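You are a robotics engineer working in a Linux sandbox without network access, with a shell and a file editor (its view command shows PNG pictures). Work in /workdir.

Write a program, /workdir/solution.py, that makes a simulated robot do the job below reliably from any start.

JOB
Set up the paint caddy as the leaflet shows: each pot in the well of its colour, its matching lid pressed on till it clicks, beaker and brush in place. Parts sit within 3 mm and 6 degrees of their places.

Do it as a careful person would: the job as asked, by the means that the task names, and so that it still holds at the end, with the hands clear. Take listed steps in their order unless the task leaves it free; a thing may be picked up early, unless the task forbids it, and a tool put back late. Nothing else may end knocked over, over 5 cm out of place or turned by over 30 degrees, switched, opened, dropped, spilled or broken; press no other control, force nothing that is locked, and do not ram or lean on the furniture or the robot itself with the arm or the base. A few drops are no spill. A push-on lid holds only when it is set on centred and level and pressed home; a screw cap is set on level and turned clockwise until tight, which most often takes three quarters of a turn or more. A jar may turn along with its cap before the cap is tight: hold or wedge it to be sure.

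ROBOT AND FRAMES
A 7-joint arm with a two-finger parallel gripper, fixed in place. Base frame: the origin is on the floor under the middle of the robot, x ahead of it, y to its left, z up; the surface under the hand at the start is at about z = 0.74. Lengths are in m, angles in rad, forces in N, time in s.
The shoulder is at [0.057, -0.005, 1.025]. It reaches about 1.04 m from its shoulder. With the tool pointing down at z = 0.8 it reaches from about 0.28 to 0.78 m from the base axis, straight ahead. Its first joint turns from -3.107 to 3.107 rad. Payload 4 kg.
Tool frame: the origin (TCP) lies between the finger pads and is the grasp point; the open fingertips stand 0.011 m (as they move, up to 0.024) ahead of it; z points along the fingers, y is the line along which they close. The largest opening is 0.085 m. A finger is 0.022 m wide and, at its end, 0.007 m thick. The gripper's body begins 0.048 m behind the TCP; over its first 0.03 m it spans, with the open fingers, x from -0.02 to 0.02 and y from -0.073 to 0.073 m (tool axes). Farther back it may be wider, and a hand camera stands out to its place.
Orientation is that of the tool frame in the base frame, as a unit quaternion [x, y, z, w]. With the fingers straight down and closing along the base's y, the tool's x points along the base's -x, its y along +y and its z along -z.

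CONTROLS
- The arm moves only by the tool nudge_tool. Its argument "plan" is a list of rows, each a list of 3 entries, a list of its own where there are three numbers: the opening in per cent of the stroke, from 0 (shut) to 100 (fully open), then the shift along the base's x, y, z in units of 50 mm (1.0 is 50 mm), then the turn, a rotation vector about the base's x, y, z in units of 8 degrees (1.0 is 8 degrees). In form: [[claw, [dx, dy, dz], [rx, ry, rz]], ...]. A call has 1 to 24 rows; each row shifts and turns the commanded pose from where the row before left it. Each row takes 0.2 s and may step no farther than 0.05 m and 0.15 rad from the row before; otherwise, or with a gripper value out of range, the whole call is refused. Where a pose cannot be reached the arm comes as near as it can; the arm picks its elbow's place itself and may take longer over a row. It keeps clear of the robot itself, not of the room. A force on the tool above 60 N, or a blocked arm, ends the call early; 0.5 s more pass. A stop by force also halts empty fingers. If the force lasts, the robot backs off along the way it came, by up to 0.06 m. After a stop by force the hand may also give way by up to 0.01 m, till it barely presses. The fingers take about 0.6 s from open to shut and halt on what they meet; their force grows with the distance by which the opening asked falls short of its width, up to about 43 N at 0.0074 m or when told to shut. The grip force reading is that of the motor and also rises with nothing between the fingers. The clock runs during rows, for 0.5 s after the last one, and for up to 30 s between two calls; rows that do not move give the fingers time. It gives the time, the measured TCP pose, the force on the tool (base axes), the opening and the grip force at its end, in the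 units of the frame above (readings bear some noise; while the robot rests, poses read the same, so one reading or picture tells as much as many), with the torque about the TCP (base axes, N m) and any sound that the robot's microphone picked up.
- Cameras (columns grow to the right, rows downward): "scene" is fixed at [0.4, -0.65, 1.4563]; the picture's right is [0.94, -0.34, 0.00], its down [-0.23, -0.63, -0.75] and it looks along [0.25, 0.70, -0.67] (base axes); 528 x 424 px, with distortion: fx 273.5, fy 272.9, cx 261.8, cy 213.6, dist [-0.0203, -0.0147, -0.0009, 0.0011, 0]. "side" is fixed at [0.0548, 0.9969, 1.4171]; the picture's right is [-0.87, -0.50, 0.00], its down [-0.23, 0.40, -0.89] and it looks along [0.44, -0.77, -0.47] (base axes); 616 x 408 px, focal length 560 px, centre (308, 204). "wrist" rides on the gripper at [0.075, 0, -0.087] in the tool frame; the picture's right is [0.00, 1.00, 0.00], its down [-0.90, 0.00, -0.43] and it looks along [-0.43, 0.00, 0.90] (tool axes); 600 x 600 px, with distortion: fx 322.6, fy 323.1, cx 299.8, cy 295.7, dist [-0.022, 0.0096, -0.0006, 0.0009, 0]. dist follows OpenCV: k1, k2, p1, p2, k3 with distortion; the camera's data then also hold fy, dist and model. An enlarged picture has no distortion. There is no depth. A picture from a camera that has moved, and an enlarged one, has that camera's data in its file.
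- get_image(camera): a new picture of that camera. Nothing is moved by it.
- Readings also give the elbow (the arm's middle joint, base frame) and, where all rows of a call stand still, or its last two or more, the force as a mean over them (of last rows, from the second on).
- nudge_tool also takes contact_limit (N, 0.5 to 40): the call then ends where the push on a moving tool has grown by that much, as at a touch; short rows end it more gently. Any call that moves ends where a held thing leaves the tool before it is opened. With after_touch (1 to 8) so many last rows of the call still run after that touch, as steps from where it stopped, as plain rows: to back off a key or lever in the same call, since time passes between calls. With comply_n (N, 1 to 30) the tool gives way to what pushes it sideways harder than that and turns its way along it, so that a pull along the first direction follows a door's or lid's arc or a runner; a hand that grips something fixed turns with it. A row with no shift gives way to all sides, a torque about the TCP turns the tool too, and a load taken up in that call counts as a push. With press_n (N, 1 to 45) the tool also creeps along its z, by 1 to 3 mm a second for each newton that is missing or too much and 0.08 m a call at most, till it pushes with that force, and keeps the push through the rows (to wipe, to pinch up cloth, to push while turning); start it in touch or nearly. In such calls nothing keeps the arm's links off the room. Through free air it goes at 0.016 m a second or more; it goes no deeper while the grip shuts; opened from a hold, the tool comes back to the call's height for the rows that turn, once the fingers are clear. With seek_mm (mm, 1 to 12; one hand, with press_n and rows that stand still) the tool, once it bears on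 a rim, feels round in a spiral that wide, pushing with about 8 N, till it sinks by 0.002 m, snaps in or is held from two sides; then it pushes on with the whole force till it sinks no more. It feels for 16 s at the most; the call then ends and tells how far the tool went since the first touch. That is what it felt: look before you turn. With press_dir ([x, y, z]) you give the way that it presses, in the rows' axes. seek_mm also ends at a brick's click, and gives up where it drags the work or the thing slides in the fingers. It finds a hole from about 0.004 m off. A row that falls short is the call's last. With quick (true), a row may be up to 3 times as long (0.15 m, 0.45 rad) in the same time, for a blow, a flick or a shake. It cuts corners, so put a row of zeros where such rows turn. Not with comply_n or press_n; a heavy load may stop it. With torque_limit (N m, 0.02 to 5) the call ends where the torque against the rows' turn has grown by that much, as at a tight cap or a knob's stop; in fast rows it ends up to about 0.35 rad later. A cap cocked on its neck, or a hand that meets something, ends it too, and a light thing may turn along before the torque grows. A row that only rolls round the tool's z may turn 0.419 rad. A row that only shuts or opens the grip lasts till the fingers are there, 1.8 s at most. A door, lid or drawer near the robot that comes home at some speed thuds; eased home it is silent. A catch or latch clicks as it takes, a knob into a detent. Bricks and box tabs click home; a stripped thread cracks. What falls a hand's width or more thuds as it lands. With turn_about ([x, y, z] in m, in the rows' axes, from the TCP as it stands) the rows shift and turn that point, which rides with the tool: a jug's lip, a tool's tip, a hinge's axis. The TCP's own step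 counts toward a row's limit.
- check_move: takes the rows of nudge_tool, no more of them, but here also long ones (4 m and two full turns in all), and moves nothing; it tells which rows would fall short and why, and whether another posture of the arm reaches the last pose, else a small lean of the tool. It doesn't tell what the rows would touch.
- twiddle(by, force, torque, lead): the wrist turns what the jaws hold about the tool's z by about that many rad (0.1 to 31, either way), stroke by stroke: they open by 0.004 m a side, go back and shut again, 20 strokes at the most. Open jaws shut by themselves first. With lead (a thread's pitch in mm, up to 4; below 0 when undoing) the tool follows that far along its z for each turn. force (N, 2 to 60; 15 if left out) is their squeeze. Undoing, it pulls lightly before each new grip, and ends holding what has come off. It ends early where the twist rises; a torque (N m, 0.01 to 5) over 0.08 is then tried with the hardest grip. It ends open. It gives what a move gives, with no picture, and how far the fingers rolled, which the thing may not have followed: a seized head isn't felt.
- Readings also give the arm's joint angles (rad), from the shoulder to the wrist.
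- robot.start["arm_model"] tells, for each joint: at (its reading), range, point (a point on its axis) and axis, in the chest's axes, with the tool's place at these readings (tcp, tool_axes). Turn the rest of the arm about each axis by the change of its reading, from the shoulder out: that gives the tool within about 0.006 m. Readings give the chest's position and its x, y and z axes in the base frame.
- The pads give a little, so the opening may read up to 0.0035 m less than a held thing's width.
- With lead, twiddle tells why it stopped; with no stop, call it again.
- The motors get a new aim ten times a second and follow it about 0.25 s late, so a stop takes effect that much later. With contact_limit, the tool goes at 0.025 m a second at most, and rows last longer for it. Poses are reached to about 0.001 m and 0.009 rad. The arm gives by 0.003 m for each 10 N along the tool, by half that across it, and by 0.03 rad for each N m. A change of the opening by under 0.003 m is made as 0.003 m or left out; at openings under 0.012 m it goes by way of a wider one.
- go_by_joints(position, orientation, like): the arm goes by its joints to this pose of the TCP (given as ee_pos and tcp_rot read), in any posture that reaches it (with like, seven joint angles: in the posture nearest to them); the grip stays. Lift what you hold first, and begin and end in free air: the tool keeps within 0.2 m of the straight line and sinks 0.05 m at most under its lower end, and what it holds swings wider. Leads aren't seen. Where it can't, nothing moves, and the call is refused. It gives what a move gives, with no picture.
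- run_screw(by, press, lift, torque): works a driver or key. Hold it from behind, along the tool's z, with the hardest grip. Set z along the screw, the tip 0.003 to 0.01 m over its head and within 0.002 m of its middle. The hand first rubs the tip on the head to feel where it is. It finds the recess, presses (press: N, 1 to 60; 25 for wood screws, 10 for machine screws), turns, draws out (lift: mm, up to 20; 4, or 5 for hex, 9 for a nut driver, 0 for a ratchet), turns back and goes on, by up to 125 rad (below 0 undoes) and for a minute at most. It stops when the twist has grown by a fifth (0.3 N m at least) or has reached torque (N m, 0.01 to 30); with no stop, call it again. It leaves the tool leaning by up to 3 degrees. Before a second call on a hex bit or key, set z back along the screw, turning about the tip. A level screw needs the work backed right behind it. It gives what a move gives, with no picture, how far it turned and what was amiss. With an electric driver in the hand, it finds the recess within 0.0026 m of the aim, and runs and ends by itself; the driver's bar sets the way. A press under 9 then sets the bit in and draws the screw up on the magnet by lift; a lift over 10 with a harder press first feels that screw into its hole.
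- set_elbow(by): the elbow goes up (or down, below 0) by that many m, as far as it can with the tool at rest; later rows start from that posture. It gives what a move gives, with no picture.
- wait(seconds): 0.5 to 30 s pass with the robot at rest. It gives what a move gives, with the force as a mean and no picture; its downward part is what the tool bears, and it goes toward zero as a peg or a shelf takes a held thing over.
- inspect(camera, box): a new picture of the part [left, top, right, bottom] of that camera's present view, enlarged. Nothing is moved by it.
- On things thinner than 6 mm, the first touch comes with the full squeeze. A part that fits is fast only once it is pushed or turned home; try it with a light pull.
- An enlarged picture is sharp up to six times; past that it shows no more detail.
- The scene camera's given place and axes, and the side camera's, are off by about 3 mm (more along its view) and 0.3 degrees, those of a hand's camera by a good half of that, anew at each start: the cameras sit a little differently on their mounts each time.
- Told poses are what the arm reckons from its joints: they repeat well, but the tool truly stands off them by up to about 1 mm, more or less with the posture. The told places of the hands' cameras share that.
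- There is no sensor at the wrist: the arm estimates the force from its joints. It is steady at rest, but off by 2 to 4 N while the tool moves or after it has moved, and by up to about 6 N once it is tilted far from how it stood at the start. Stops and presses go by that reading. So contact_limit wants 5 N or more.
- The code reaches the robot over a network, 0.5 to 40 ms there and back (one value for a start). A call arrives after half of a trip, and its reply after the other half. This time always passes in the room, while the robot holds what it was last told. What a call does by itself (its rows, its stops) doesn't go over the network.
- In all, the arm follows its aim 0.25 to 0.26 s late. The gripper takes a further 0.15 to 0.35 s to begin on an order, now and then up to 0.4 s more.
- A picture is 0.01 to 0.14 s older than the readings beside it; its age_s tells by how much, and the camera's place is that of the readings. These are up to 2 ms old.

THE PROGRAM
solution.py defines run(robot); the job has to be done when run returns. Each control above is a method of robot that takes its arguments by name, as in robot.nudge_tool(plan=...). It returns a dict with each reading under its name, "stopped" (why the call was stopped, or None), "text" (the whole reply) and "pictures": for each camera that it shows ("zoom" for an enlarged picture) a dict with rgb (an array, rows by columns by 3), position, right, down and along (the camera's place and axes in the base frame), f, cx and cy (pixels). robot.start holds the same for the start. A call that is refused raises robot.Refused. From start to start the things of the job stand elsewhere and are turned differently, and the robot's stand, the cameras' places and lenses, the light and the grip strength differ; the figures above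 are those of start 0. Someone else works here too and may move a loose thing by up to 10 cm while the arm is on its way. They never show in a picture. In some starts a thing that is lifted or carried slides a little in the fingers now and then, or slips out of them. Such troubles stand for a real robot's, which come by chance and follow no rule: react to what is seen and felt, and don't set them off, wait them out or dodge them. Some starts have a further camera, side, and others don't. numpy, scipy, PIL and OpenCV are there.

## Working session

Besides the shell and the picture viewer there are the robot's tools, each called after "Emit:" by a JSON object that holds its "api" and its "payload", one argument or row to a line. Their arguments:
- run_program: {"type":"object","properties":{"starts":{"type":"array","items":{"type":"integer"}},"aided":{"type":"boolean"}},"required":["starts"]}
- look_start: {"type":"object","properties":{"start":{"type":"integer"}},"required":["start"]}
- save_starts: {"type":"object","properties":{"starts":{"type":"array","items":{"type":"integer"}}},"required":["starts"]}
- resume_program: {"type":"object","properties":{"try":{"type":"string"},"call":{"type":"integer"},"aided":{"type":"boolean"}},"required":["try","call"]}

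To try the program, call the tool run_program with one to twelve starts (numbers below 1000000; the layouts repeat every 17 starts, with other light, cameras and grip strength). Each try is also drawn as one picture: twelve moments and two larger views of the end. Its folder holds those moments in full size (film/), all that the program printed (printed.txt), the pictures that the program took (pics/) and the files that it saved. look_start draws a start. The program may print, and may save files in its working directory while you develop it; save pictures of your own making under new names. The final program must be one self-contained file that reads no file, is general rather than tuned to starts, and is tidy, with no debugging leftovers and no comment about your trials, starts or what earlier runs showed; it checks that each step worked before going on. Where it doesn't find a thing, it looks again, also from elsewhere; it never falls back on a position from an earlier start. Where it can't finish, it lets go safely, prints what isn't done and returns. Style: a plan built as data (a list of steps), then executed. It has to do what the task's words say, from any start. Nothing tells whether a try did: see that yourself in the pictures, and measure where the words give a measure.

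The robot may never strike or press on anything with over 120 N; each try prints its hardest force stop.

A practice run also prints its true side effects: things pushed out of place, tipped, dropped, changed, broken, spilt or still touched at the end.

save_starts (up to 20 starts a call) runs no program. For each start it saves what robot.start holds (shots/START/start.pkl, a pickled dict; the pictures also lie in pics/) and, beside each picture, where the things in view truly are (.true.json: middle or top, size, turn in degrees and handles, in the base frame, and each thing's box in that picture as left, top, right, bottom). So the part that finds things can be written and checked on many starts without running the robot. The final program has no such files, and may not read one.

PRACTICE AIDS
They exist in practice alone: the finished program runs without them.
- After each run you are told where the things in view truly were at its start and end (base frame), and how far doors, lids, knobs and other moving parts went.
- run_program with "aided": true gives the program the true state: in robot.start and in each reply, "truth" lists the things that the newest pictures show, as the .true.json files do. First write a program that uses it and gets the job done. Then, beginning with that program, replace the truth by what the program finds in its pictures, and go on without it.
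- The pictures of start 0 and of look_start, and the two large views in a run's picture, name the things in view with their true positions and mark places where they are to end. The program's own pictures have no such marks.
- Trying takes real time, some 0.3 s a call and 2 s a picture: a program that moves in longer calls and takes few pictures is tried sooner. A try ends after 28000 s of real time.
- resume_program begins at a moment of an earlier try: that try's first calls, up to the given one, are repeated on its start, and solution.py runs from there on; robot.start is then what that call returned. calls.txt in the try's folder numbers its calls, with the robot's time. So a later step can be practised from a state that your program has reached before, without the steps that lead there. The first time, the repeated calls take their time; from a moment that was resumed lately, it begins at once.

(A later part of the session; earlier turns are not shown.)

View /tmp/m.png

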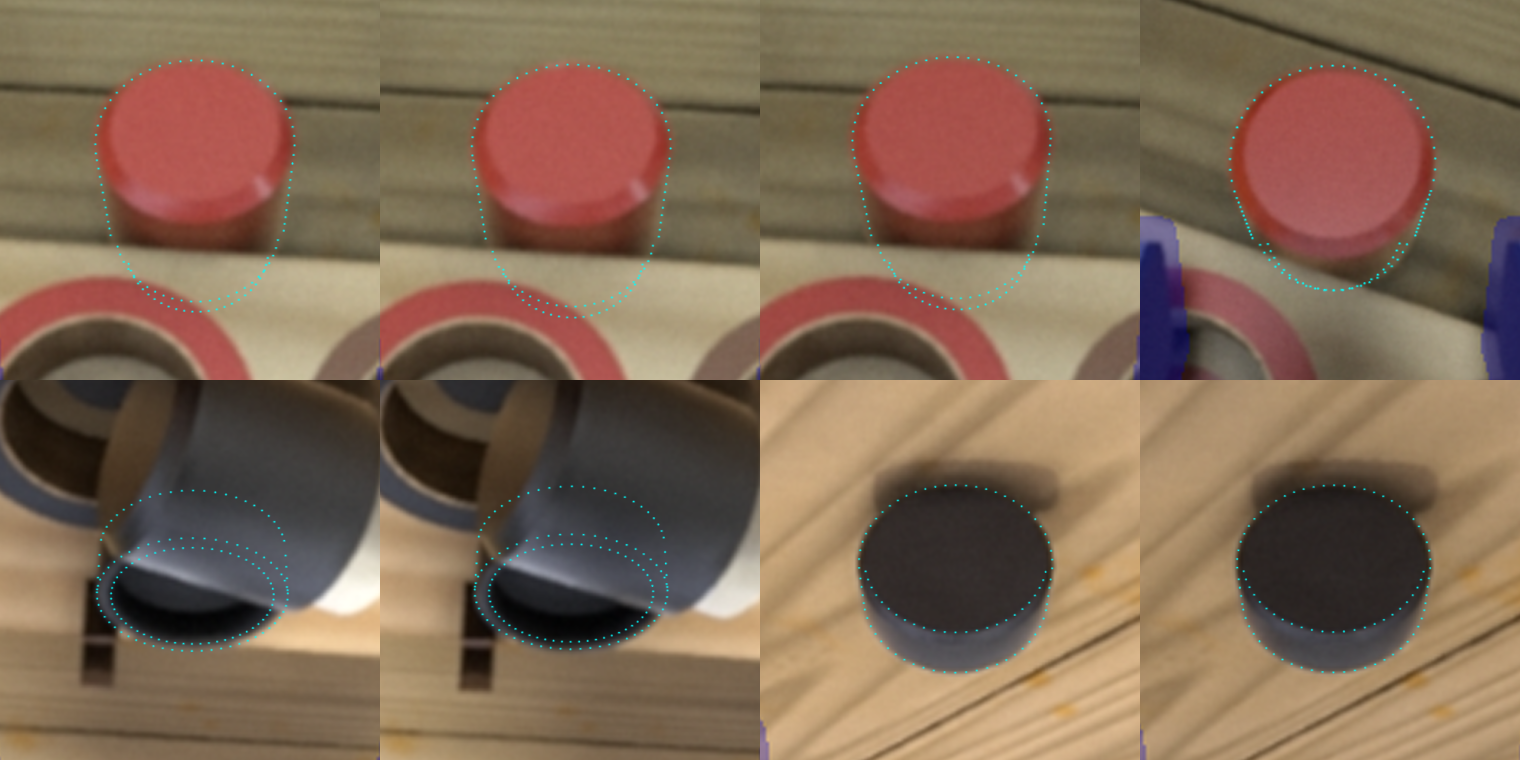

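```bash
cd /workdir; wc -l parts/*.py; cat parts/a_model.py; cat ed.py; cat build.sh
```

```text
  262 parts/a_model.py
  668 parts/b_vision.py
  176 parts/c_arm.py
  251 parts/d_scene.py
  491 parts/e_job.py
   87 parts/z_dev.py
 1935 total
"""Set up the paint caddy as its leaflet shows.

The hand camera surveys the table. Each part is then picked, measured in the
fingers against the caddy, put in its place and checked. The plan is a list of
steps in the leaflet's order. Lengths are in m, angles in rad, forces in N.
"""
from contextlib import suppress
from copy import copy
from dataclasses import dataclass, field, replace
from functools import cached_property, lru_cache
from itertools import combinations_with_replacement

import cv2
import numpy as np
from scipy.optimize import least_squares, linear_sum_assignment
from scipy.spatial.transform import Rotation

# --------------------------------------------------------------------------
# The parts
# --------------------------------------------------------------------------

X, Y, UP = np.eye(3)
TABLE = 0.740

CADDY_HALF = np.array([0.135, 0.085])
CADDY_TOP = TABLE + 0.032
RING_RADIUS, WELL_RADIUS, WELL_DEPTH = 0.0285, 0.0198, 0.018
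RECESS, RECESS_RADIUS, RECESS_DEPTH = (0.095, 0.017), 0.0258, 0.018
WELLS = [(x, y) for y in (0.050, -0.016) for x in (-0.099, -0.035, 0.029)]
CRADLES = [(-0.030, -0.072), (0.030, -0.072)]
CRADLE_TOP, BRUSH_REST = TABLE + 0.048, TABLE + 0.044
LID_SEAT = CADDY_TOP - WELL_DEPTH + 0.0375
FLOORS = TABLE, CADDY_TOP - WELL_DEPTH, CADDY_TOP
SHEET_WIDTH, SHEET_HEIGHT, SHEET_LEAN, STAND_DEPTH = 0.42, 0.265, 0.134, 0.193
PAINTS = ("turmeric", "paprika", "cinnamon", "spinach", "beetroot", "charcoal")


@dataclass(frozen=True)
class Shape:
    """A round part, in coordinates along its axis from its middle.

    grip: how far below its middle the fingertips reach when it stands. entry: how
    far it sinks into its place. play: how much of that it may fall short. wall: the
    span of the painted cylinder. neck: (radius, span) of a white or shiny part.
    circles: (radius, place on the axis, the side from which it shows, whitening
    outward, or along the axis at a joint, as +1, -1 or 0 for any edge).
    """
    radius: float
    length: float
    grip: float
    entry: float
    play: float
    wall: tuple
    neck: tuple
    circles: tuple

    def half_height(self, axis):
        rise = np.minimum(np.abs(axis[..., 2]), 1.0)
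        return rise * self.length / 2 + np.sqrt(1 - rise**2) * self.radius


SHAPES = {
    "pot": Shape(0.019, 0.046, 0.002, WELL_DEPTH, 0.008, (-0.020, 0.011), (0.016, (0.016, 0.022)), (
        (0.0141, 0.0230, "face", 1), (0.0141, 0.0185, "inside", 1), (0.0164, 0.0140, "front", -1),
        (0.0162, 0.0220, "far", -1), (0.0162, 0.0228, "back", 0), (0.0180, 0.0135, "back", 0),
        (0.0190, -0.0210, "steep", 0), (0.0170, -0.0230, "flat", 0))),
    "lid": Shape(0.0197, 0.0135, 0.0047, 0.0085, 0.005, (-0.006, 0.005), (), (
        (0.0185, 0.0067, "front", 0), (0.0197, 0.0053, "far", 0), (0.0197, 0.0053, "back", 0),
        (0.0197, -0.0067, "near", 0), (0.0197, -0.0067, "far", 0), (0.0168, -0.0067, "face", 0))),
    "beaker": Shape(0.025, 0.062, -0.003, RECESS_DEPTH, 0.008, (-0.029, 0.030), (), (
        (0.0230, 0.0310, "face", 1), (0.0250, 0.0310, "front", -1), (0.0250, 0.0310, "far", 0),
        (0.0250, 0.0310, "back", 0), (0.0245, -0.0300, "near", 0), (0.0245, -0.0300, "far", 0))),
    "brush": Shape(0.0069, 0.150, 0.005, 0.010, 0.008, (-0.070, 0.034), (0.006, (0.038, 0.050)), (
        (0.0066, 0.0350, "joint", 1), (0.0063, 0.0520, "joint", -1), (0.0050, -0.0750, "rim", 0))),
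}


@dataclass
class Thing:
    """A loose part: its middle, and its axis toward mouth, top or bristles."""
    kind: str
    centre: np.ndarray
    axis: np.ndarray = field(default_factory=UP.copy)
    paint: str = ""
    score: float = 0.0
    colour: np.ndarray = None

    @property
    def shape(self):
        return SHAPES[self.kind]

    @property
    def name(self):
        return f"{self.paint} {self.kind}".strip()

    @property
    def colour_name(self):
        return self.paint or self.kind

    @property
    def half_height(self):
        return self.shape.half_height(self.axis)

    @property
    def bottom(self):
        return self.centre[2] - self.half_height

    @property
    def plumb(self):
        """Whether its axis is about vertical, either way up."""
        return abs(self.axis[2]) > 0.98

    @property
    def grip(self):
        """How far below its middle the fingertips are to reach."""
        return self.shape.grip if abs(self.axis[2]) > 0.7 else min(0.010, self.shape.radius - 0.002)

    def span(self, across=Y):
        """Its width between fingers that close along a direction."""
        return self.shape.length if abs(self.axis @ across) > 0.7 else 2 * self.shape.radius

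    def on(self, floor):
        return replace(self, centre=self.centre + (floor - self.bottom) * UP)

    def moved(self, rotation, shift):
        return replace(self, centre=rotation @ self.centre + shift, axis=rotation @ self.axis)

    def hull(self):
        """Points on the two end circles of the enclosing cylinder."""
        ends = np.array([-0.5, 0.5])[:, None, None] * self.shape.length * self.axis
        return (self.centre + ends + self.shape.radius * spokes(self.axis, 12)).reshape(-1, 3)

    def distance(self, points):
        along = (points - self.centre) @ self.axis
        across = norm(points - self.centre - along[..., None] * self.axis)
        return gap(np.abs(along) - self.shape.length / 2, across - self.shape.radius)


class Axes:
    """Conversions for anything that has a position and a rotation."""

    def world(self, points):
        return np.asarray(points, float) @ self.rotation.T + self.position

    def local(self, points):
        return (np.asarray(points, float) - self.position) @ self.rotation

    def carried(self, thing):
        return thing.moved(self.rotation, self.position)

    def relative(self, thing):
        return thing.moved(self.rotation.T, self.local(np.zeros(3)))


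@dataclass(frozen=True)
class Frame(Axes):
    """The place and heading of the caddy or the leaflet; lift is a height error."""
    x: float
    y: float
    yaw: float
    lift: float = 0.0
    score: float = 0.0

    @property
    def position(self):
        return np.array([self.x, self.y, self.lift])

    @cached_property
    def rotation(self):
        return turn(UP * self.yaw)


def norm(vectors):
    return np.linalg.norm(vectors, axis=-1)


def unit(vectors):
    return vectors / np.maximum(norm(vectors), 1e-12)[..., None]


def wrap(angle):
    return (angle + np.pi) % (2 * np.pi) - np.pi


def turn(rotation_vector):
    return Rotation.from_rotvec(rotation_vector).as_matrix()


def level(angle):
    """The horizontal unit vector of a heading."""
    return np.stack([np.cos(angle), np.sin(angle), np.zeros_like(angle)], -1)


def heading(vector):
    return np.arctan2(vector[..., 1], vector[..., 0])


def angle_between(a, b):
    return np.arccos(np.clip(np.sum(a * b, -1), -1, 1))


def spokes(axis, count):
    """Unit vectors all round an axis."""
    first = unit(np.cross(axis, X if abs(axis[0]) < 0.8 else Y))
    angles = np.linspace(0, 2 * np.pi, count, endpoint=False)[:, None]
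    return np.cos(angles) * first + np.sin(angles) * np.cross(axis, first)


def gap(*excess):
    """Signed distance to a solid from the excesses over its bounding faces."""
    excess = np.stack(excess, -1)
    return norm(np.maximum(excess, 0)) + np.minimum(excess.max(-1), 0)


def corners(xs, ys, zs):
    return np.array([[x, y, z] for x in xs for y in ys for z in zs], float)


# --------------------------------------------------------------------------
# The hand's shape, in the tool frame
# --------------------------------------------------------------------------

STROKE = 0.085
CAMERA = np.array([0.075, 0.0, -0.087])
CAMERA_AXES = turn(-0.4445 * Y) @ turn(np.pi / 2 * UP)
PAD_HALF = 0.011
PALM = corners((-0.020, 0.020), (-0.040, 0.040), (-0.056, -0.085))


def fingertip(opening):
    """How far the fingertips stand ahead of the TCP at an opening."""
    swing = -0.103 + opening / 2 / 0.057
    return 0.0243 - 0.057 * (1 - np.sqrt(1 - swing**2))


def finger_blocks(opening):
    """Convex blocks, each given by eight corners, that enclose the fingers."""
    tip, half = fingertip(opening), opening / 2
    sections = [(PAD_HALF, half, half + 0.007, tip),
                (PAD_HALF, half, half + 0.011, tip - 0.030),
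                (0.018, half + 0.001, half + 0.024, tip - 0.041),
                (0.020, 0.006, half / 2 + 0.046, -0.062)]
    blocks = []
    for side in (-1, 1):
        quads = [corners((-w, w), (side * a, side * b), (z,)) for w, a, b, z in sections]
        blocks += [np.vstack(pair) for pair in zip(quads, quads[1:])]
    return blocks


@lru_cache
def hand_points(opening):
    """Points on the fingers, the camera, the hand's body and the wrist."""
    points = []
    for block in finger_blocks(opening):
        for quad in (block[:4], (block[:4] + block[4:]) / 2):
            points += [quad, (quad[:2] + quad[2:]) / 2]
    across = np.linspace(-0.045, 0.045, 6)
    points += [corners((-0.03, 0, 0.03), across, (-0.058,)),
               corners((-0.06, -0.045, 0.045, 0.063, 0.082, 0.10), across, (-0.072,)),
               corners((-0.06, 0.10), across, (-0.125,))]
    points += [0.05 * spokes(UP, 10) + z * UP for z in (-0.16, -0.22, -0.30)]
    return np.vstack(points)
def sub(path, a, b):
    path='/workdir/parts/'+path
    s=open(path).read(); assert s.count(a)==1,(path,a,s.count(a)); open(path,'w').write(s.replace(a,b))
def between(path, a, z, b):
    """replace from the start of a up to (not incl.) z"""
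    path='/workdir/parts/'+path
    s=open(path).read(); assert s.count(a)==1,(path,a,s.count(a)); i=s.index(a); j=len(s) if z is None else s.index(z,i+1); open(path,'w').write(s[:i]+b+s[j:])
A,B,C,D,E='a_model.py','b_vision.py','c_arm.py','d_scene.py','e_job.py'
#!/bin/bash
cd /workdir
if [ "$1" = final ]; then cat parts/[a-y]*.py > solution.py; else cat parts/*.py > solution.py; fi
if [ "$1" = drop ]; then echo "$2" >> solution.py; cat parts/drop.txt >> solution.py; fi
python3 -c "import ast;ast.parse(open('solution.py').read())" && python3 -c "import solution" && wc -l solution.py
```

```bash
cd /workdir; cat parts/b_vision.py
```

```text
# --------------------------------------------------------------------------
# Pictures and edge fitting
# --------------------------------------------------------------------------

class View:
    """One picture from the hand camera, with a mask of what is hidden in it."""

    def __init__(self, picture, tool):
        self.picture = picture
        self.eye, self.axes = tool.world(CAMERA), tool.rotation @ CAMERA_AXES
        self.image = cv2.GaussianBlur(picture["rgb"].astype(np.float32), (0, 0), 0.8)
        self.clear = np.ones(self.image.shape[:2], np.float32)

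    def corrected(self, error):
        """A copy whose camera is shifted and turned in its own axes."""
        view = copy(self)
        view.eye, view.axes = self.eye + self.axes @ error[:3], self.axes @ turn(error[3:])
        return view

    def balanced(self, gain):
        """A copy with its colour channels scaled, in which burnt-out white stays white."""
        view = copy(self)
        view.image = np.minimum(self.image * gain, 255 * gain.min()).astype(np.float32)
        return view

    def project(self, points):
        picture = self.picture
        local = (np.asarray(points, float) - self.eye) @ self.axes
        depth = np.maximum(local[..., 2], 1e-3)
        x, y = np.clip(local[..., 0] / depth, -2, 2), np.clip(local[..., 1] / depth, -2, 2)
        k1, k2, p1, p2, k3 = picture.get("dist", np.zeros(5))
        r2 = x * x + y * y
        gain = 1 + r2 * (k1 + r2 * (k2 + r2 * k3))
        x, y = (x * gain + 2 * p1 * x * y + p2 * (r2 + 2 * x * x),
                y * gain + 2 * p2 * x * y + p1 * (r2 + 2 * y * y))
        return np.stack([picture["cx"] + picture["f"] * x,
                         picture["cy"] + picture.get("fy", picture["f"]) * y], -1)

    def pixels_per_metre(self, point):
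        return self.picture["f"] / max((point - self.eye) @ self.axes[:, 2], 0.02)

    def sample(self, pixels, layer=None):
        """Colours at an array of pixels, rows by columns by two."""
        layer = self.image if layer is None else layer
        if pixels.size == 0:
            return np.zeros(pixels.shape[:2] + layer.shape[2:], np.float32)
        return cv2.remap(layer, pixels.astype(np.float32), None, cv2.INTER_LINEAR)

    def shows(self, pixels):
        return self.sample(pixels, self.clear) > 0.99

    def colours(self, points):
        """The colours of those points that aren't hidden."""
        pixels = self.project(points).reshape(1, -1, 2)
        return self.sample(pixels)[self.shows(pixels)]

    def without(self, blocks, margin=0.001):
        """A copy in which the given convex solids count as hidden."""
        view = copy(self)
        view.clear = self.clear.copy()
        for block in blocks:
            if np.min((block - self.eye) @ self.axes[:, 2]) > 0.005:
                hull = cv2.convexHull(np.round(self.project(block)).astype(np.int32))
                edge = int(2 * margin * self.pixels_per_metre(block.mean(0))) + 1
                cv2.fillConvexPoly(view.clear, hull, 0)
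                cv2.polylines(view.clear, [hull], True, 0, edge)
        return view


@dataclass
class Outline:
    """Points on the edges of a model, with the edges' tangents and whitening."""
    points: np.ndarray
    tangents: np.ndarray
    outward: np.ndarray
    whitening: np.ndarray

    @staticmethod
    def of(pieces):
        columns = [[np.broadcast_to(item, piece[0].shape) for item in piece] for piece in pieces]
        points, tangents, outward, whitening = (np.vstack(c) for c in zip(*columns))
        return Outline(points, tangents, outward, whitening[:, 0])


def thing_outline(thing, eye):
    shape, axis = thing.shape, thing.axis
    radial = spokes(axis, 56 if shape.radius > 0.01 else 32)
    pieces = []
    for radius, place, side, whitening in shape.circles:
        points = thing.centre + place * axis + radius * radial
        near = np.sum(radial * (eye - points), -1) > 0
        facing = unit(eye - points[0]) @ axis * np.sign(place)
        rim, end_on = near != (facing > 0), abs(facing) > 0.55
        keep = {"near": near, "joint": near, "far": ~near & (facing > 0), "back": near & (facing <= 0.3),
                "front": near & (facing > 0.3), "inside": ~near & (facing > 0.3), "rim": rim,
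                "face": np.full(len(near), facing > 0.3), "steep": rim & end_on, "flat": rim & ~end_on}[side]
        outward = axis if side == "joint" else radial[keep]
        pieces.append((points[keep], np.cross(axis, radial[keep]), outward, whitening))
    toward = eye - thing.centre - (eye - thing.centre) @ axis * axis
    if norm(toward) > 1.3 * shape.radius:
        share = shape.radius / norm(toward)
        places = np.arange(*shape.wall, 0.003)[:, None]
        for side in (-1, 1):
            out = share * unit(toward) + side * np.sqrt(1 - share**2) * np.cross(axis, unit(toward))
            pieces.append((thing.centre + places * axis + shape.radius * out, axis, out, 0))
    return Outline.of(pieces)


def caddy_outline(caddy):
    radial = spokes(UP, 48)
    circles = [(well, RING_RADIUS) for well in WELLS] + [(RECESS, RECESS_RADIUS)]
    pieces = [(caddy.world([*place, CADDY_TOP]) + radius * radial, np.cross(UP, radial), radial, 0)
              for place, radius in circles]
    for out, along in ((X, Y), (-X, Y), (Y, X), (-Y, X)):
        half_out, half_along = np.abs(out[:2]) @ CADDY_HALF, along[:2] @ CADDY_HALF
        places = np.arange(0.004 - half_along, half_along, 0.008)[:, None]
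        pieces.append((caddy.world(out * half_out + places * along + UP * CADDY_TOP),
                       caddy.rotation @ along, caddy.rotation @ out, 0))
    return Outline.of(pieces)


def find_edges(view, outline, reach, grain=1.0):
    """Search across each outline point, reach grains both ways, for an edge. A grain is so many pixels.

    Returns the points that show, their normals in grains per pixel, the edge
    pixels and a weight from 0 to 1 for how clear each edge is.
    """
    pixels = view.project(outline.points)
    tangents = unit(view.project(outline.points + 1e-4 * outline.tangents) - pixels)
    normals = tangents[:, ::-1] * [1, -1]
    outward = np.sum(normals * (view.project(outline.points + 1e-4 * outline.outward) - pixels), -1)
    normals *= np.where(outward < 0, -1, 1)[:, None]
    steps = np.arange(-reach - 1, reach + 1.01, 0.5)
    normals, tangents = grain * normals, grain * tangents
    track = pixels[:, None] + steps[:, None] * normals[:, None]
    shown = view.shows(track)
    left, middle, right = (view.sample(track + shift * tangents[:, None]) for shift in (-1.5, 0, 1.5))
    profile = (left + middle + right) / 3
    slope, slant = profile[:, 2:] - profile[:, :-2], (right - left)[:, 1:-1] / 3
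    strength = norm(slope) / (0.5 + profile.mean((1, 2))[:, None] / 250)
    wrong_way = outline.whitening[:, None] * slope[..., 2] < 0
    strength[wrong_way | ~shown[:, 2:] | ~shown[:, :-2]] = 0
    before, here, after = strength[:, :-2], strength[:, 1:-1], strength[:, 2:]
    peaks = np.where((here >= before) & (here >= after) & (before * after > 0), here, 0)
    best = np.argmax(np.sqrt(peaks) * np.exp(-0.5 * (steps[2:-2] / reach)**2), 1)
    rows = np.arange(len(best))
    a, b, c = before[rows, best], here[rows, best], after[rows, best]
    offsets = steps[2:-2][best] + np.clip(0.25 * (c - a) / np.maximum(2 * b - a - c, 1e-6), -0.5, 0.5)
    askew = norm(slant[rows, best + 1]) / (norm(slope[rows, best + 1]) + 1e-6)
    weights = peaks[rows, best]**2 / (peaks[rows, best]**2 + 16) / (1 + (askew / 0.4)**4)
    keep = shown[:, len(steps) // 2]
    return (outline.points[keep], normals[keep] / grain**2,
            (pixels + offsets[:, None] * normals)[keep], weights[keep])


def fit_motion(views, outline_in, pivot, freedoms, reaches, blur=0.0):
    """Move a model rigidly until its outline lies on the pictures' edges.

    outline_in(view, rotation, shift) gives the moved model's outline. Each
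    freedom is (shift, turn about pivot), scaled to its likely size. Edges may be
    as soft as blur. Returns the motion, the share of shown points that lie on an
    edge, and their number.
    """
    freedoms = np.array([np.concatenate(f) for f in freedoms], float)
    amounts = np.zeros(len(freedoms))

    def motion():
        shift, spin = np.split(amounts @ freedoms, 2)
        rotation = turn(spin)
        return rotation, pivot + shift - rotation @ pivot

    for reach in reaches:
        rotation, shift = motion()
        slopes, misses, weights = [], [], []
        for view in views:
            grain = max(1.0, blur * view.pixels_per_metre(pivot))
            pixel_reach = max(1.5, round(2 * reach * view.pixels_per_metre(pivot) / grain) / 2)
            points, normals, found, weight = find_edges(view, outline_in(view, rotation, shift), pixel_reach, grain)
            pixels = view.project(points)
            arms = points - (rotation @ pivot + shift)
            moves = [1e-3 * (f[:3] + np.cross(f[3:], arms)) for f in freedoms]
            slopes.append(np.stack([1e3 * np.sum((view.project(points + m) - pixels) * normals, -1)
                                    for m in moves], -1))
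            misses.append(np.sum((found - pixels) * normals, -1))
            weights.append(weight)
        slopes, misses, weights = np.vstack(slopes), np.concatenate(misses), np.concatenate(weights)
        if len(misses) < 12:
            return rotation, shift, 0.0, 0
        step = np.zeros(len(freedoms))
        for spread in (pixel_reach, pixel_reach / 2, pixel_reach / 4, 0, 0):
            trust = weights / (1 + ((misses - slopes @ step) / max(spread, 0.7))**2)**2
            weighted = slopes.T * trust
            step = np.linalg.solve(weighted @ slopes + np.eye(len(step)), weighted @ misses - amounts)
        amounts += step
    on_edge = weights * (np.abs(misses - slopes @ step) < 1.0)
    return (*motion(), on_edge.mean(), len(on_edge))


def sliding(*directions, size=0.01):
    return [(size * d, np.zeros(3)) for d in directions]


def turning(*axes, size=0.1):
    return [(np.zeros(3), size * a) for a in axes]


def fit_thing(views, thing, freedoms, reaches, blur=0.0):
    def outline_in(view, rotation, shift):
        return thing_outline(thing.moved(rotation, shift), view.eye)

    rotation, shift, score, _ = fit_motion(views, outline_in, thing.centre, freedoms, reaches, blur)
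    return replace(thing.moved(rotation, shift), score=score)


def fit_held(view, tool, held):
    """Fit a part in the fingers, in tool axes; it counts as slid only if that suits clearly better."""
    views, (x, y, z) = [view.without([tool.world(PALM)])], tool.rotation.T
    firm = sliding(x, size=0.001) + sliding(y, z, size=0.0003) + turning(y, size=0.005)
    if held.kind == "brush":
        firm += turning(z, size=0.01)
        free, slides = sliding(z, size=0.0005), corners(np.arange(-0.009, 0.01, 0.003), [0], [0])
    else:
        free, slides = sliding(z, size=0.003), corners((-0.004, 0, 0.004), [0], (0, 0.004, 0.008))
    free += firm + sliding(x, size=0.003) + turning(y, size=0.04)
    seen = fit_thing(views, tool.carried(held), firm, (0.0015, 0.001, 0.0007, 0.0007))
    if seen.score < 0.72:
        guesses = [tool.carried(replace(held, centre=held.centre + slide, axis=turn(Y * dip) @ held.axis))
                   for slide in slides for dip in (-0.15, 0, 0.15)]
        slid = max((fit_thing(views, guess, free, (0.002, 0.001, 0.0007, 0.0007)) for guess in guesses),
                   key=lambda fit: fit.score)
        if slid.score > seen.score + 0.12:
            seen = slid
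    return tool.relative(seen)


def fit_caddy(views, caddy, free_height=True, reaches=(0.004, 0.002, 0.001, 0.0007)):
    def moved(rotation, shift):
        x, y, z = rotation @ caddy.position + shift
        return Frame(x, y, caddy.yaw + heading(rotation[:, 0]), z)

    freedoms = sliding(X, Y) + turning(UP) + sliding(UP, size=0.001 if free_height else 1e-6)
    rotation, shift, score, count = fit_motion(
        views, lambda _, *motion: caddy_outline(moved(*motion)),
        caddy.world(UP * CADDY_TOP), freedoms, reaches)
    return replace(moved(rotation, shift), score=score * min(1, count / 80))


def fit_mount(views, caddies):
    """The hand camera's mounting error, from views of the caddy all round.

    Also returns how far the views still disagree, in units of the arm's own error.
    """
    mount_size, arm_size = np.repeat([0.003, 0.003], 3), np.repeat([0.0004, 0.001], 3)
    edges = [find_edges(view, caddy_outline(caddy), 2) for view, caddy in zip(views, caddies)]

    def misses(unknowns):
        place, mount, arm = unknowns[:3], unknowns[3:9], unknowns[9:].reshape(-1, 6)
        parts = [unknowns[3:]]
        for view, caddy, (points, normals, found, weights), own in zip(views, caddies, edges, arm):
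            view = view.corrected(mount * mount_size + own * arm_size)
            pixels = view.project(Frame(*place).world(caddy.local(points)))
            miss = np.sum((pixels - found) * normals, -1)
            parts.append(weights * np.arcsinh(2 * miss) / 2)
        return np.concatenate(parts)

    first = np.r_[caddies[0].x, caddies[0].y, caddies[0].yaw, np.zeros(6 + 6 * len(views))]
    unknowns = least_squares(misses, first, x_scale="jac").x
    return unknowns[3:9] * mount_size, np.abs(unknowns[9:]).max()


# --------------------------------------------------------------------------
# Finding things in plan views
# --------------------------------------------------------------------------

class Plan:
    """A grid over part of the table, onto which pictures are laid flat."""

    CELL = 0.0015

    def __init__(self, low, high, cell=CELL):
        self.low, self.cell = np.array(low[:2], float), cell
        axes = [np.arange(a, b, cell) for a, b in zip(low[:2], high[:2])]
        self.grid = np.stack(np.meshgrid(*axes), -1)

    @staticmethod
    def around(point, half):
        return Plan(point[:2] - half, point[:2] + half)

    def fuse(self, views, height, respond):
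        """Average respond(image, shown) -> (answers, weight) over the views."""
        points = np.dstack([self.grid, np.full(self.grid.shape[:2], height)])
        total, weights = None, np.zeros(self.grid.shape[:2], np.float32)
        for view in views:
            rows, columns = np.nonzero(view.shows(view.project(points[::8, ::8])))
            if len(rows) == 0:
                continue
            part = np.s_[8 * rows.min():8 * rows.max() + 8, 8 * columns.min():8 * columns.max() + 8]
            pixels = view.project(points[part])
            shown = cv2.erode(view.shows(pixels).astype(np.float32), np.ones((5, 5)))
            answers, weight = respond(view.sample(pixels), shown)
            if total is None:
                total = np.zeros((len(answers), *weights.shape), np.float32)
            total[(slice(None), *part)] += answers
            weights[part] += weight
        return None if total is None else total / np.maximum(weights, 0.8)
< truncated lines 308-390 >
            origins = plan.grid[cell] - pattern[:, anchor]
            places = origins[:, None] + pattern
            merit = plan.lookup(wells, places[:, :-1]).sum(1) + plan.lookup(recess, places[:, -1:])[:, 0]
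            k = merit.argmax()
            guesses.append(Frame(*origins[k], wrap(yaws[k]), score=merit[k]))
    distinct = []
    for guess in sorted(guesses, key=lambda g: -g.score):
        if all(np.hypot(guess.x - g.x, guess.y - g.y) > 0.01 or abs(wrap(guess.yaw - g.yaw)) > 0.1
               for g in distinct):
            distinct.append(guess)
    fits = [fit_caddy(views, guess, False, (0.005, 0.003, 0.002, 0.001)) for guess in distinct[:4]]
    return max(fits, key=lambda f: f.score, default=None)


def find_sheet(views):
    """The middle of the leaflet's lower edge, heading away from its face, or None."""
    def white(image, shown):
        least = image.min(-1)
        return (shown * (least > 0.78 * image.max(-1)) * (least > 110))[None], shown

    plan = Plan((-0.3, -1.1), (1.15, 1.1), 0.005)
    answer = plan.fuse(views, TABLE + 0.004, white)
    edges, yaws = plan.bars(answer[0], np.radians(np.arange(0, 360, 2.5)), SHEET_WIDTH,
                            [(0.010, 0.010)], [(-0.015, 0.015)])
    facing = np.sum(level(yaws + np.pi / 2)[..., :2] * unit(plan.grid), -1) > 0.5
    for cell in plan.peaks(edges * facing, 0.25, 0.1, 1):
        return Frame(*plan.grid[cell], yaws[cell] + np.pi / 2, score=edges[cell])
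    return None


# --------------------------------------------------------------------------
# Colours, and telling the parts apart
# --------------------------------------------------------------------------

CLEAR, FAIR, FAINT = 0.6, 0.36, 0.2
ENDS = {  # the closed end along the axis, radii to look between, its most unevenness, how squarely it must face
    "lid": (1, (0.011, 0.0172), 0.135, 0.5), "beaker": (-1, (0.015, 0.0238), 0.43, 0.3),
}
TABLE_COLOUR = np.array([170.0, 140.0, 100.0])
COLOURS = {  # hue in degrees, strength, paleness; spreads of strength, across the hue and of paleness
    "turmeric": (42, 0.74, -0.06, 0.19, 0.13, 0.09), "paprika": (2, 0.62, -0.03, 0.21, 0.022, 0.10),
    "cinnamon": (15, 0.38, 0.13, 0.13, 0.022, 0.10), "spinach": (107, 0.41, 0.11, 0.14, 0.045, 0.10),
    "beetroot": (-62, 0.38, 0.10, 0.13, 0.055, 0.10), "charcoal": (-104, 0.06, 0.28, 0.065, 0.065, 0.13),
    "beaker": (-131, 0.40, -0.02, 0.20, 0.035, 0.12), "brush": (16, 0.79, -0.06, 0.12, 0.07, 0.10),
    "white": (40, 0.05, 0.70, 0.25, 0.14, 0.17),
}


def white_balance(views, caddy):
    """The gains that undo the light's colour and strength, judged by the table round the caddy."""
    span = np.arange(-0.3, 0.3, 0.015)
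    points = caddy.world(corners(span, span, (TABLE,)))
    return TABLE_COLOUR / np.median(np.vstack([view.colours(points) for view in views]), 0)


def mismatch(colours, name):
    """How many spreads a colour lies from a named one, by measures that glare and shade change little."""
    hue, strength, paleness, *spreads = COLOURS[name]
    red, green, blue = np.moveaxis((colours / 255)**2.2, -1, 0)
    chroma = red - (green + blue) / 2 + 0.866j * (green - blue)
    tint = chroma / np.sqrt(np.abs(chroma) + 1e-9) * np.exp(-1j * np.radians(hue))
    offsets = tint.real - strength, tint.imag, colours.min(-1) / 255 - np.abs(tint) / 2 - paleness
    return np.sqrt(sum((offset / spread)**2 for offset, spread in zip(offsets, spreads)))


def likeness(colours, name):
    return np.exp(-mismatch(colours, name)**2 / 8)


def read_colour(views, points_for):
    """The usual colour at points_for(eye) over the views, or None if none shows them."""
    seen = []
    for view in views:
        points = points_for(view.eye)
        colours = view.colours(points)
        if len(colours) > len(points) / 3:
            seen.append(np.median(colours, 0))
    return np.median(seen, 0) if seen else None


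def band(thing, places, eye):
    """Three rows of points along a part's wall, side by side as the eye sees them."""
    across = np.cross(thing.axis, unit(eye - thing.centre))
    near = np.cross(across, thing.axis) / max(norm(across), 0.5)
    rows = thing.shape.radius * (0.85 * near + np.array([-0.5, 0, 0.5])[:, None] * unit(across))
    return thing.centre + np.asarray(places)[:, None] * thing.axis + rows[:, None]


def painted_points(thing, eye):
    """Points at which a part shows its colour to the eye: on its top or inside if light falls there."""
    lit = thing.kind == "lid" or thing.axis[2] > 0.7
    if thing.kind == "brush" or unit(eye - thing.centre) @ thing.axis < (0.6 if lit else 0.9):
        return band(thing, np.linspace(*thing.shape.wall, 10)[1:-1], eye).reshape(-1, 3)
    radius, place = {"pot": (0.007, 0.018), "lid": (0.012, 0.006), "beaker": (0.016, 0.031)}[thing.kind]
    return thing.centre + place * thing.axis + np.vstack([r * spokes(thing.axis, 12) for r in (radius, radius / 2)])


def views_of(views, thing):
    """The views that show most of a part's outline."""
    shown = [view.shows(view.project(thing_outline(thing, view.eye).points)[None]) for view in views]
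    return [view for view, points in zip(views, shown) if points.sum() > points.size / 2]


def along_handle(views, brush):
    """The middle of the brush, shifted along its axis till its handle covers the orange that shows."""
    places = np.arange(-0.14, 0.10, 0.001)
    gain = np.zeros(len(places))
    for view in views:
        pixels = view.project(band(brush, places, view.eye))
        gain += view.shows(pixels).all(0) * (likeness(view.sample(pixels), "brush").max(0) - 0.35)
    shifts = np.arange(-0.05, 0.05, 0.001)
    covered = np.abs(places - shifts[:, None] + 0.020) < 0.055
    return brush.centre + shifts[np.argmax(covered @ gain - 50 * np.abs(shifts))] * brush.axis


def end_vote(view, thing):
    """1 if the view bears out which end of a lid or beaker is the even, closed one, -1 if it belies it, else 0."""
    closed, radii, uneven, least_facing = ENDS[thing.kind]
    facing = unit(view.eye - thing.centre) @ thing.axis
    face = thing.centre + np.sign(facing) * thing.shape.length / 2 * thing.axis
    pixels = view.project(face + np.linspace(*radii, 8)[:, None, None] * spokes(thing.axis, 32))
    light = np.log(view.sample(pixels) + 20)[:, view.shows(pixels).all(0)]
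    if abs(facing) < least_facing or light.shape[1] < 12:
        return 0
    return closed * np.sign(facing) * np.sign(uneven - np.median(np.ptp(light, axis=0).mean(-1)))


def examine(views, guess, freedoms=None, reaches=(0.004, 0.002, 0.001)):
    """Fit a part to the views that show it, and read its colour. It keeps its height unless told otherwise."""
    views = views_of(views, guess)
    if not views:
        return replace(guess, score=0.0)
    freedoms = freedoms or sliding(X, Y) + ([] if guess.plumb else turning(UP, size=0.2))
    thing = fit_thing(views, guess, freedoms, reaches, blur=0.0009)
    if thing.kind in ENDS and sum(end_vote(view, thing) for view in views) < 0:
        thing = fit_thing(views, replace(thing, axis=-thing.axis), freedoms, (0.002, 0.001), blur=0.0009)
    if thing.kind == "brush":
        middle = along_handle(views, thing)
        guesses = [replace(thing, centre=middle + shift * thing.axis) for shift in (-0.005, 0.0, 0.005)]
        thing = max([thing] + [fit_thing(views, guess, freedoms, (0.003, 0.002, 0.001), blur=0.0009)
                               for guess in guesses], key=lambda fit: fit.score)
        ferrule = read_colour(views, lambda eye: band(thing, np.linspace(*thing.shape.neck[1], 6), eye)[1])
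        thing.score *= 0.8 if ferrule is None else mismatch(ferrule, "white") < 2.8
    colour = read_colour(views, lambda eye: painted_points(thing, eye))
    return replace(thing, colour=colour, score=0.0 if colour is None else thing.score)


def merit(thing, paint):
    """How well a sighting suits a part of this paint: above FAIR for a real one."""
    if thing.colour is None or (paint and paint != min(PAINTS, key=lambda name: mismatch(thing.colour, name))):
        return 0.0
    return thing.score - 0.025 * mismatch(thing.colour, paint or thing.kind)**2


def brush_guesses(views, plan):
    """Places and headings at which an orange bar lies on the table."""
    def orange(image, shown):
        return (shown * likeness(image, "brush"))[None], shown

    height = TABLE + SHAPES["brush"].radius
    answer = plan.fuse(views, height, orange)
    if answer is None:
        return []
    bars, yaws = plan.bars(answer[0], np.radians(np.arange(0, 180, 7.5)), 0.11,
                           [(0, 0.006)], [(-0.014, 0.004), (0.014, 0.004)])
    return [Thing("brush", np.array([*plan.grid[cell], height]) + 0.020 * axis, axis)
            for cell in plan.peaks(bars, 0.08, 0.04, 3) for axis in (level(yaws[cell]), -level(yaws[cell]))]


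def find_things(views, plan, kind):
    """The matches for a kind of part that rests on the table in the usual way."""
    shape = SHAPES[kind]
    if kind == "brush":
        guesses = brush_guesses(views, plan)
    else:
        respond = white_rims if kind == "pot" else round_edges(shape.radius - 0.001)
        answer = plan.fuse(views, TABLE + shape.length - 0.001, respond)
        cells = [] if answer is None else plan.peaks(answer[0], 0.2, 0.015, 24)
        guesses = [Thing(kind, np.array([*plan.grid[cell], 0.0])).on(TABLE) for cell in cells]
    return [thing for thing in (examine(views, guess) for guess in guesses) if thing.score > FAINT]


def read_rings(views, caddy):
    """The paint of each well's ring, in the order of WELLS."""
    colours = [read_colour(views, lambda _: caddy.world([*well, CADDY_TOP]) + 0.0245 * spokes(UP, 24))
               for well in WELLS]
    if any(colour is None for colour in colours):
        return None
    _, order = linear_sum_assignment([[mismatch(c, paint) for paint in PAINTS] for c in colours])
    return [PAINTS[k] for k in order]


# --------------------------------------------------------------------------
# Finding a part that has fallen, however it lies
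# --------------------------------------------------------------------------

def standing_out(view, name):
    """How much each pixel is of a named colour and unlike most of the picture; 0 where hidden."""
    levels = (np.log2(view.image + 16) * 4).astype(int).clip(16, 35) - 16
    bins = np.ravel_multi_index(np.moveaxis(levels, -1, 0), (20, 20, 20))
    shares = np.bincount(bins.ravel(), view.clear.ravel(), 20**3) / view.clear.sum()
    return (view.clear * likeness(view.image, name) / (1 + (shares[bins] / 0.018)**2)).astype(np.float32)


def colour_cover(views, part):
    """A function of middles and axes that tells how well such poses cover the part's colours."""
    shape = part.shape
    bands = [(part.colour_name, shape.radius, shape.wall, 36)] + ([("white", *shape.neck, 12)] if shape.neck else [])
    layers = [[standing_out(view, name) for view in views] for name, *_ in bands]

    def cover(centres, axes):
        first = unit(np.cross(axes, [0.3, 0.5, 0.8]))
        frames = np.stack([first, np.cross(axes, first), axes], 1)
        total = 0.0
        for (_, radius, span, count), band_layers in zip(bands, layers):
            coil = 0.8 * radius * level(2.4 * np.arange(count)) + np.linspace(*span, count)[:, None] * UP
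            pixels = [view.project(centres[:, None] + coil @ frames) for view in views]
            covered = sum(view.sample(p, layer) for view, p, layer in zip(views, pixels, band_layers))
            shown = sum(view.sample(p, view.clear) for view, p in zip(views, pixels))
            total += (covered / (shown + 0.7)).sum(1)
        return total / sum(count for *_, count in bands)
    return cover


def fallen_guesses(views, plan, part, cover):
    """Rough poses for a part, by hill climbing from the patches of its colour."""
    def patches(image, shown):
        size = (int(part.shape.radius / plan.cell) + 2,) * 2
        return cv2.blur(shown * image, size)[None], cv2.blur(shown, size)

    marked, seeds = [copy(view) for view in views], []
    for view in marked:
        view.image = standing_out(view, part.colour_name)
    for height in TABLE + np.arange(0.01, 0.08, 0.015):
        answer = plan.fuse(marked, height, patches)
        seeds += [] if answer is None else [[*plan.grid[c], height] for c in plan.peaks(answer[0], 0.1, 0.02, 8)]
    if not seeds:
        return []
    random, centres = np.random.default_rng(0), np.repeat(seeds, 20, 0)
    axes, values = unit(random.normal(size=centres.shape)), np.zeros(len(centres))
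    for stride in np.geomspace(0.008, 0.001, 70):
        new_centres = centres + stride * random.normal(size=centres.shape)
        new_axes = unit(axes + 2 * stride / max(part.shape.length, 0.04) * random.normal(size=axes.shape))
        new_centres[:, 2] = np.clip(new_centres[:, 2], TABLE + part.shape.half_height(new_axes), TABLE + 0.086)
        new_values = cover(new_centres, new_axes)
        better = new_values > values
        centres[better], axes[better], values[better] = new_centres[better], new_axes[better], new_values[better]
    guesses = []
    for k in np.argsort(-values):
        near = [guess for guess in guesses if norm((guess.centre - centres[k])[:2]) < 0.03]
        if len(guesses) < 24 and len(near) < 5 and all(abs(guess.axis @ axes[k]) < 0.95 for guess in near):
            guesses.append(replace(part, centre=centres[k], axis=axes[k]))
    return guesses


def settlings(views, thing):
    """A freely fitted part, and the same set plumb or level on the table or the caddy, which is likelier."""
    options = [replace(thing, score=thing.score - 0.08)] if len(views_of(views, thing)) > 1 else []
    for axis in (np.sign(thing.axis[2]) * UP, unit(thing.axis * [1, 1, 0])):
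        exact = replace(thing, axis=axis)
        if axis @ thing.axis > 0.95:
            options += [examine(views, exact.on(floor)) for floor in FLOORS if abs(exact.bottom - floor) < 0.008]
    return options


def find_fallen(views, plan, part, known):
    """The fair matches for a part in any pose and at any height, the best first; known things aren't it."""
    masked = [view.without([thing.hull() for thing in known], 0.0005) for view in views]
    cover, found = colour_cover(masked, part), []
    for guess in fallen_guesses(masked, plan, part, cover):
        for axis in (guess.axis, -guess.axis) + (() if part.kind == "brush" else (UP, -UP)):
            freedoms = sliding(X, Y, UP) + turning(*spokes(axis, 4)[:2], size=0.3)
            thing = examine(views, replace(guess, axis=axis), freedoms, (0.005, 0.004, 0.003, 0.002, 0.001))
            if merit(thing, part.paint) > FAIR:
                found += [option for option in settlings(views, thing) if merit(option, part.paint) > FAIR - 0.04]
    rated = [(cover(thing.centre[None], thing.axis[None])[0], thing) for thing in found]
    rated.sort(key=lambda pair: -pair[0] - merit(pair[1], part.paint))
    return [thing for covered, thing in rated if covered > 0.2]
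```

```bash
cd /workdir; cat parts/c_arm.py
```

```text
# --------------------------------------------------------------------------
# The arm
# --------------------------------------------------------------------------

SHOULDER = np.array([0.057, -0.005, 1.025])
UPPER_ARM, FOREARM, WRIST = 0.4208, 0.3143, 0.3095
DOWNWARD = np.diag([1.0, -1.0, -1.0])
MOST_TWIST = 2.7


class Setback(Exception):
    """Something went wrong that another attempt may mend."""


class NotFound(Setback):
    """A search of the whole table came to nothing."""


@dataclass(frozen=True)
class Pose(Axes):
    """A tool pose, with the camera's side of the hand facing along yaw.

    The fingers point down, swung toward that side by pitch and sideways by roll.
    """
    position: np.ndarray
    yaw: float
    pitch: float = 0.0
    roll: float = 0.0

    @staticmethod
    def of(reading):
        rotation = Rotation.from_quat(reading["tcp_rot"]) * Rotation.from_matrix(DOWNWARD)
        yaw, roll, dip = rotation.as_euler("ZXY")
        return Pose(np.array(reading["ee_pos"], float), yaw, -dip, roll)

    @staticmethod
    def of_polar(radius, bearing, height, twist, pitch, roll=0.0):
        position = SHOULDER + radius * level(bearing) + (height - SHOULDER[2]) * UP
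        return Pose(position, bearing + twist, pitch, roll)

    @cached_property
    def rotation(self):
        return Rotation.from_euler("ZXY", [self.yaw, self.roll, -self.pitch]).as_matrix() @ DOWNWARD

    @property
    def bearing(self):
        return heading(self.position - SHOULDER)

    @property
    def twist(self):
        return wrap(self.yaw - self.bearing)

    @property
    def polar(self):
        radius = norm((self.position - SHOULDER)[:2])
        return np.array([radius, self.bearing, self.position[2], self.twist, self.pitch, self.roll])

    @cached_property
    def posture(self):
        """With the elbow up: the wrist's distance from the shoulder, its bend and its twist."""
        wrist = self.world(-WRIST * UP) - SHOULDER
        span = norm(wrist)
        corner = np.arccos(np.clip((FOREARM**2 + span**2 - UPPER_ARM**2) / (2 * FOREARM * span), -1, 1))
        rise = np.arcsin(wrist[2] / span) - corner
        forearm = np.cos(rise) * level(heading(wrist)) + np.sin(rise) * UP
        return span, angle_between(forearm, self.rotation[:, 2]), wrap(self.yaw - heading(wrist))

    @property
    def reach(self):
        """What the arm has to spare here, as a length; below 0 out of reach."""
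        span, bend, twist = self.posture
        return min(0.725 - span, span - 0.255, 0.2 * (1.98 - bend), 0.1 * (MOST_TWIST - abs(twist)))

    def shifted(self, shift):
        return replace(self, position=self.position + shift)

    def raised(self, height):
        return self.shifted(height * UP)

    def back(self, distance):
        return self.shifted(-distance * self.rotation[:, 2])

    def at_height(self, height):
        return self.raised(height - self.position[2])

    def step_to(self, other):
        return other.position - self.position, Rotation.from_matrix(other.rotation @ self.rotation.T).as_rotvec()


def swing(start, stop, shares, inset=0.0):
    """Poses on the way round the shoulder, drawn in by inset at the middle."""
    first, last = start.polar, stop.polar
    return [Pose.of_polar(*(first + share * (last - first) - inset * np.sin(np.pi * share) * np.eye(6)[0]))
            for share in shares]


class Arm:
    """Moves the tool from its measured pose, and looks through the hand camera."""

    def __init__(self, robot):
        self.robot = robot
        self.claw = 100.0
        self.mount_error = np.zeros(6)
        self.colour_gain = np.ones(3)
        self.clicked = False
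        self.stuck = False
        self.note(robot.start)

    def note(self, reading):
        self.pose = Pose.of(reading)
        self.width = reading["gripper_width"]
        self.push = reading["contact_force"][2]
        self.joints = reading["joint angles"]
        self.clicked |= any(word in str(reading.get("heard")) for word in ("snap", "click"))

    def send(self, steps, **limits):
        """Run (shift, turn) steps. Returns why the arm stopped early, or None."""
        rows = [[self.claw, (shift / 0.05).tolist(), (np.degrees(spin) / 8).tolist()] for shift, spin in steps]
        for first in range(0, len(rows), 24):
            reading = self.robot.nudge_tool(plan=rows[first:first + 24], **limits)
            self.note(reading)
            if reading["stopped"]:
                return reading["stopped"]
        return None

    def move(self, *stops, inset=0.0):
        """Go smoothly through free air, easing in and out of each stop; more gently with a load."""
        poses, speed = [self.pose], 0.7 if self.claw == 0 else 1.0
        for stop in stops:
            trial = swing(poses[-1], stop, np.linspace(0, 1, 9), inset)
            rows = 8 / speed * max(max(norm(shift) / 0.03, norm(spin) / 0.093)
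                                   for shift, spin in map(Pose.step_to, trial, trial[1:]))
            shares = np.linspace(0, 1, int(rows) + 2)[1:]
            poses += swing(poses[-1], stop, shares**2 * (3 - 2 * shares), inset)
        why = self.send(map(Pose.step_to, poses, poses[1:]))
        if why:
            raise Setback(f"the arm was {why}")
        shift, spin = self.pose.step_to(stops[-1])
        if norm(shift) > 0.01 or norm(spin) > 0.1:
            self.stuck = True
            raise Setback("the arm fell short")

    def feel(self, stop, limit=8.0, pace=0.004):
        """Go slowly in a straight line. Returns True if a touch ended the move."""
        shift, spin = self.pose.step_to(stop)
        count = int(max(norm(shift) / pace, norm(spin) / 0.03)) + 1
        return self.send([(shift / count, spin / count)] * count, contact_limit=limit) is not None

    def grip(self, opening):
        self.claw = float(np.clip(100 * opening / STROKE, 0, 100))
        self.wait()

    def wait(self, rows=1):
        self.send([(np.zeros(3), np.zeros(3))] * rows)

    @property
    def tangled(self):
        """Whether a move fell short, the elbow has swung far out or the wrist has turned over."""
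        return self.stuck or abs(self.joints[2]) > 1.1 or abs(self.joints[4]) > 1.4 or self.joints[5] < 0.1

    def unwind(self, pose):
        """Go to a pose by the joints, into the plain posture with the elbow up."""
        self.note(self.robot.go_by_joints(
            position=pose.position.tolist(), orientation=Rotation.from_matrix(pose.rotation).as_quat().tolist(),
            like=[float(pose.bearing), 0.3, 0.0, 1.6, 0.0, 1.0, 0.0]))
        self.stuck = False

    def look(self):
        """A picture from the hand camera, with nothing masked."""
        picture = self.robot.get_image(camera="wrist")["pictures"]["wrist"]
        return View(picture, self.pose).corrected(self.mount_error).balanced(self.colour_gain)

    def past_hand(self, view):
        return view.without([self.pose.world(block) for block in finger_blocks(self.width) + [PALM]], 0.0015)
```

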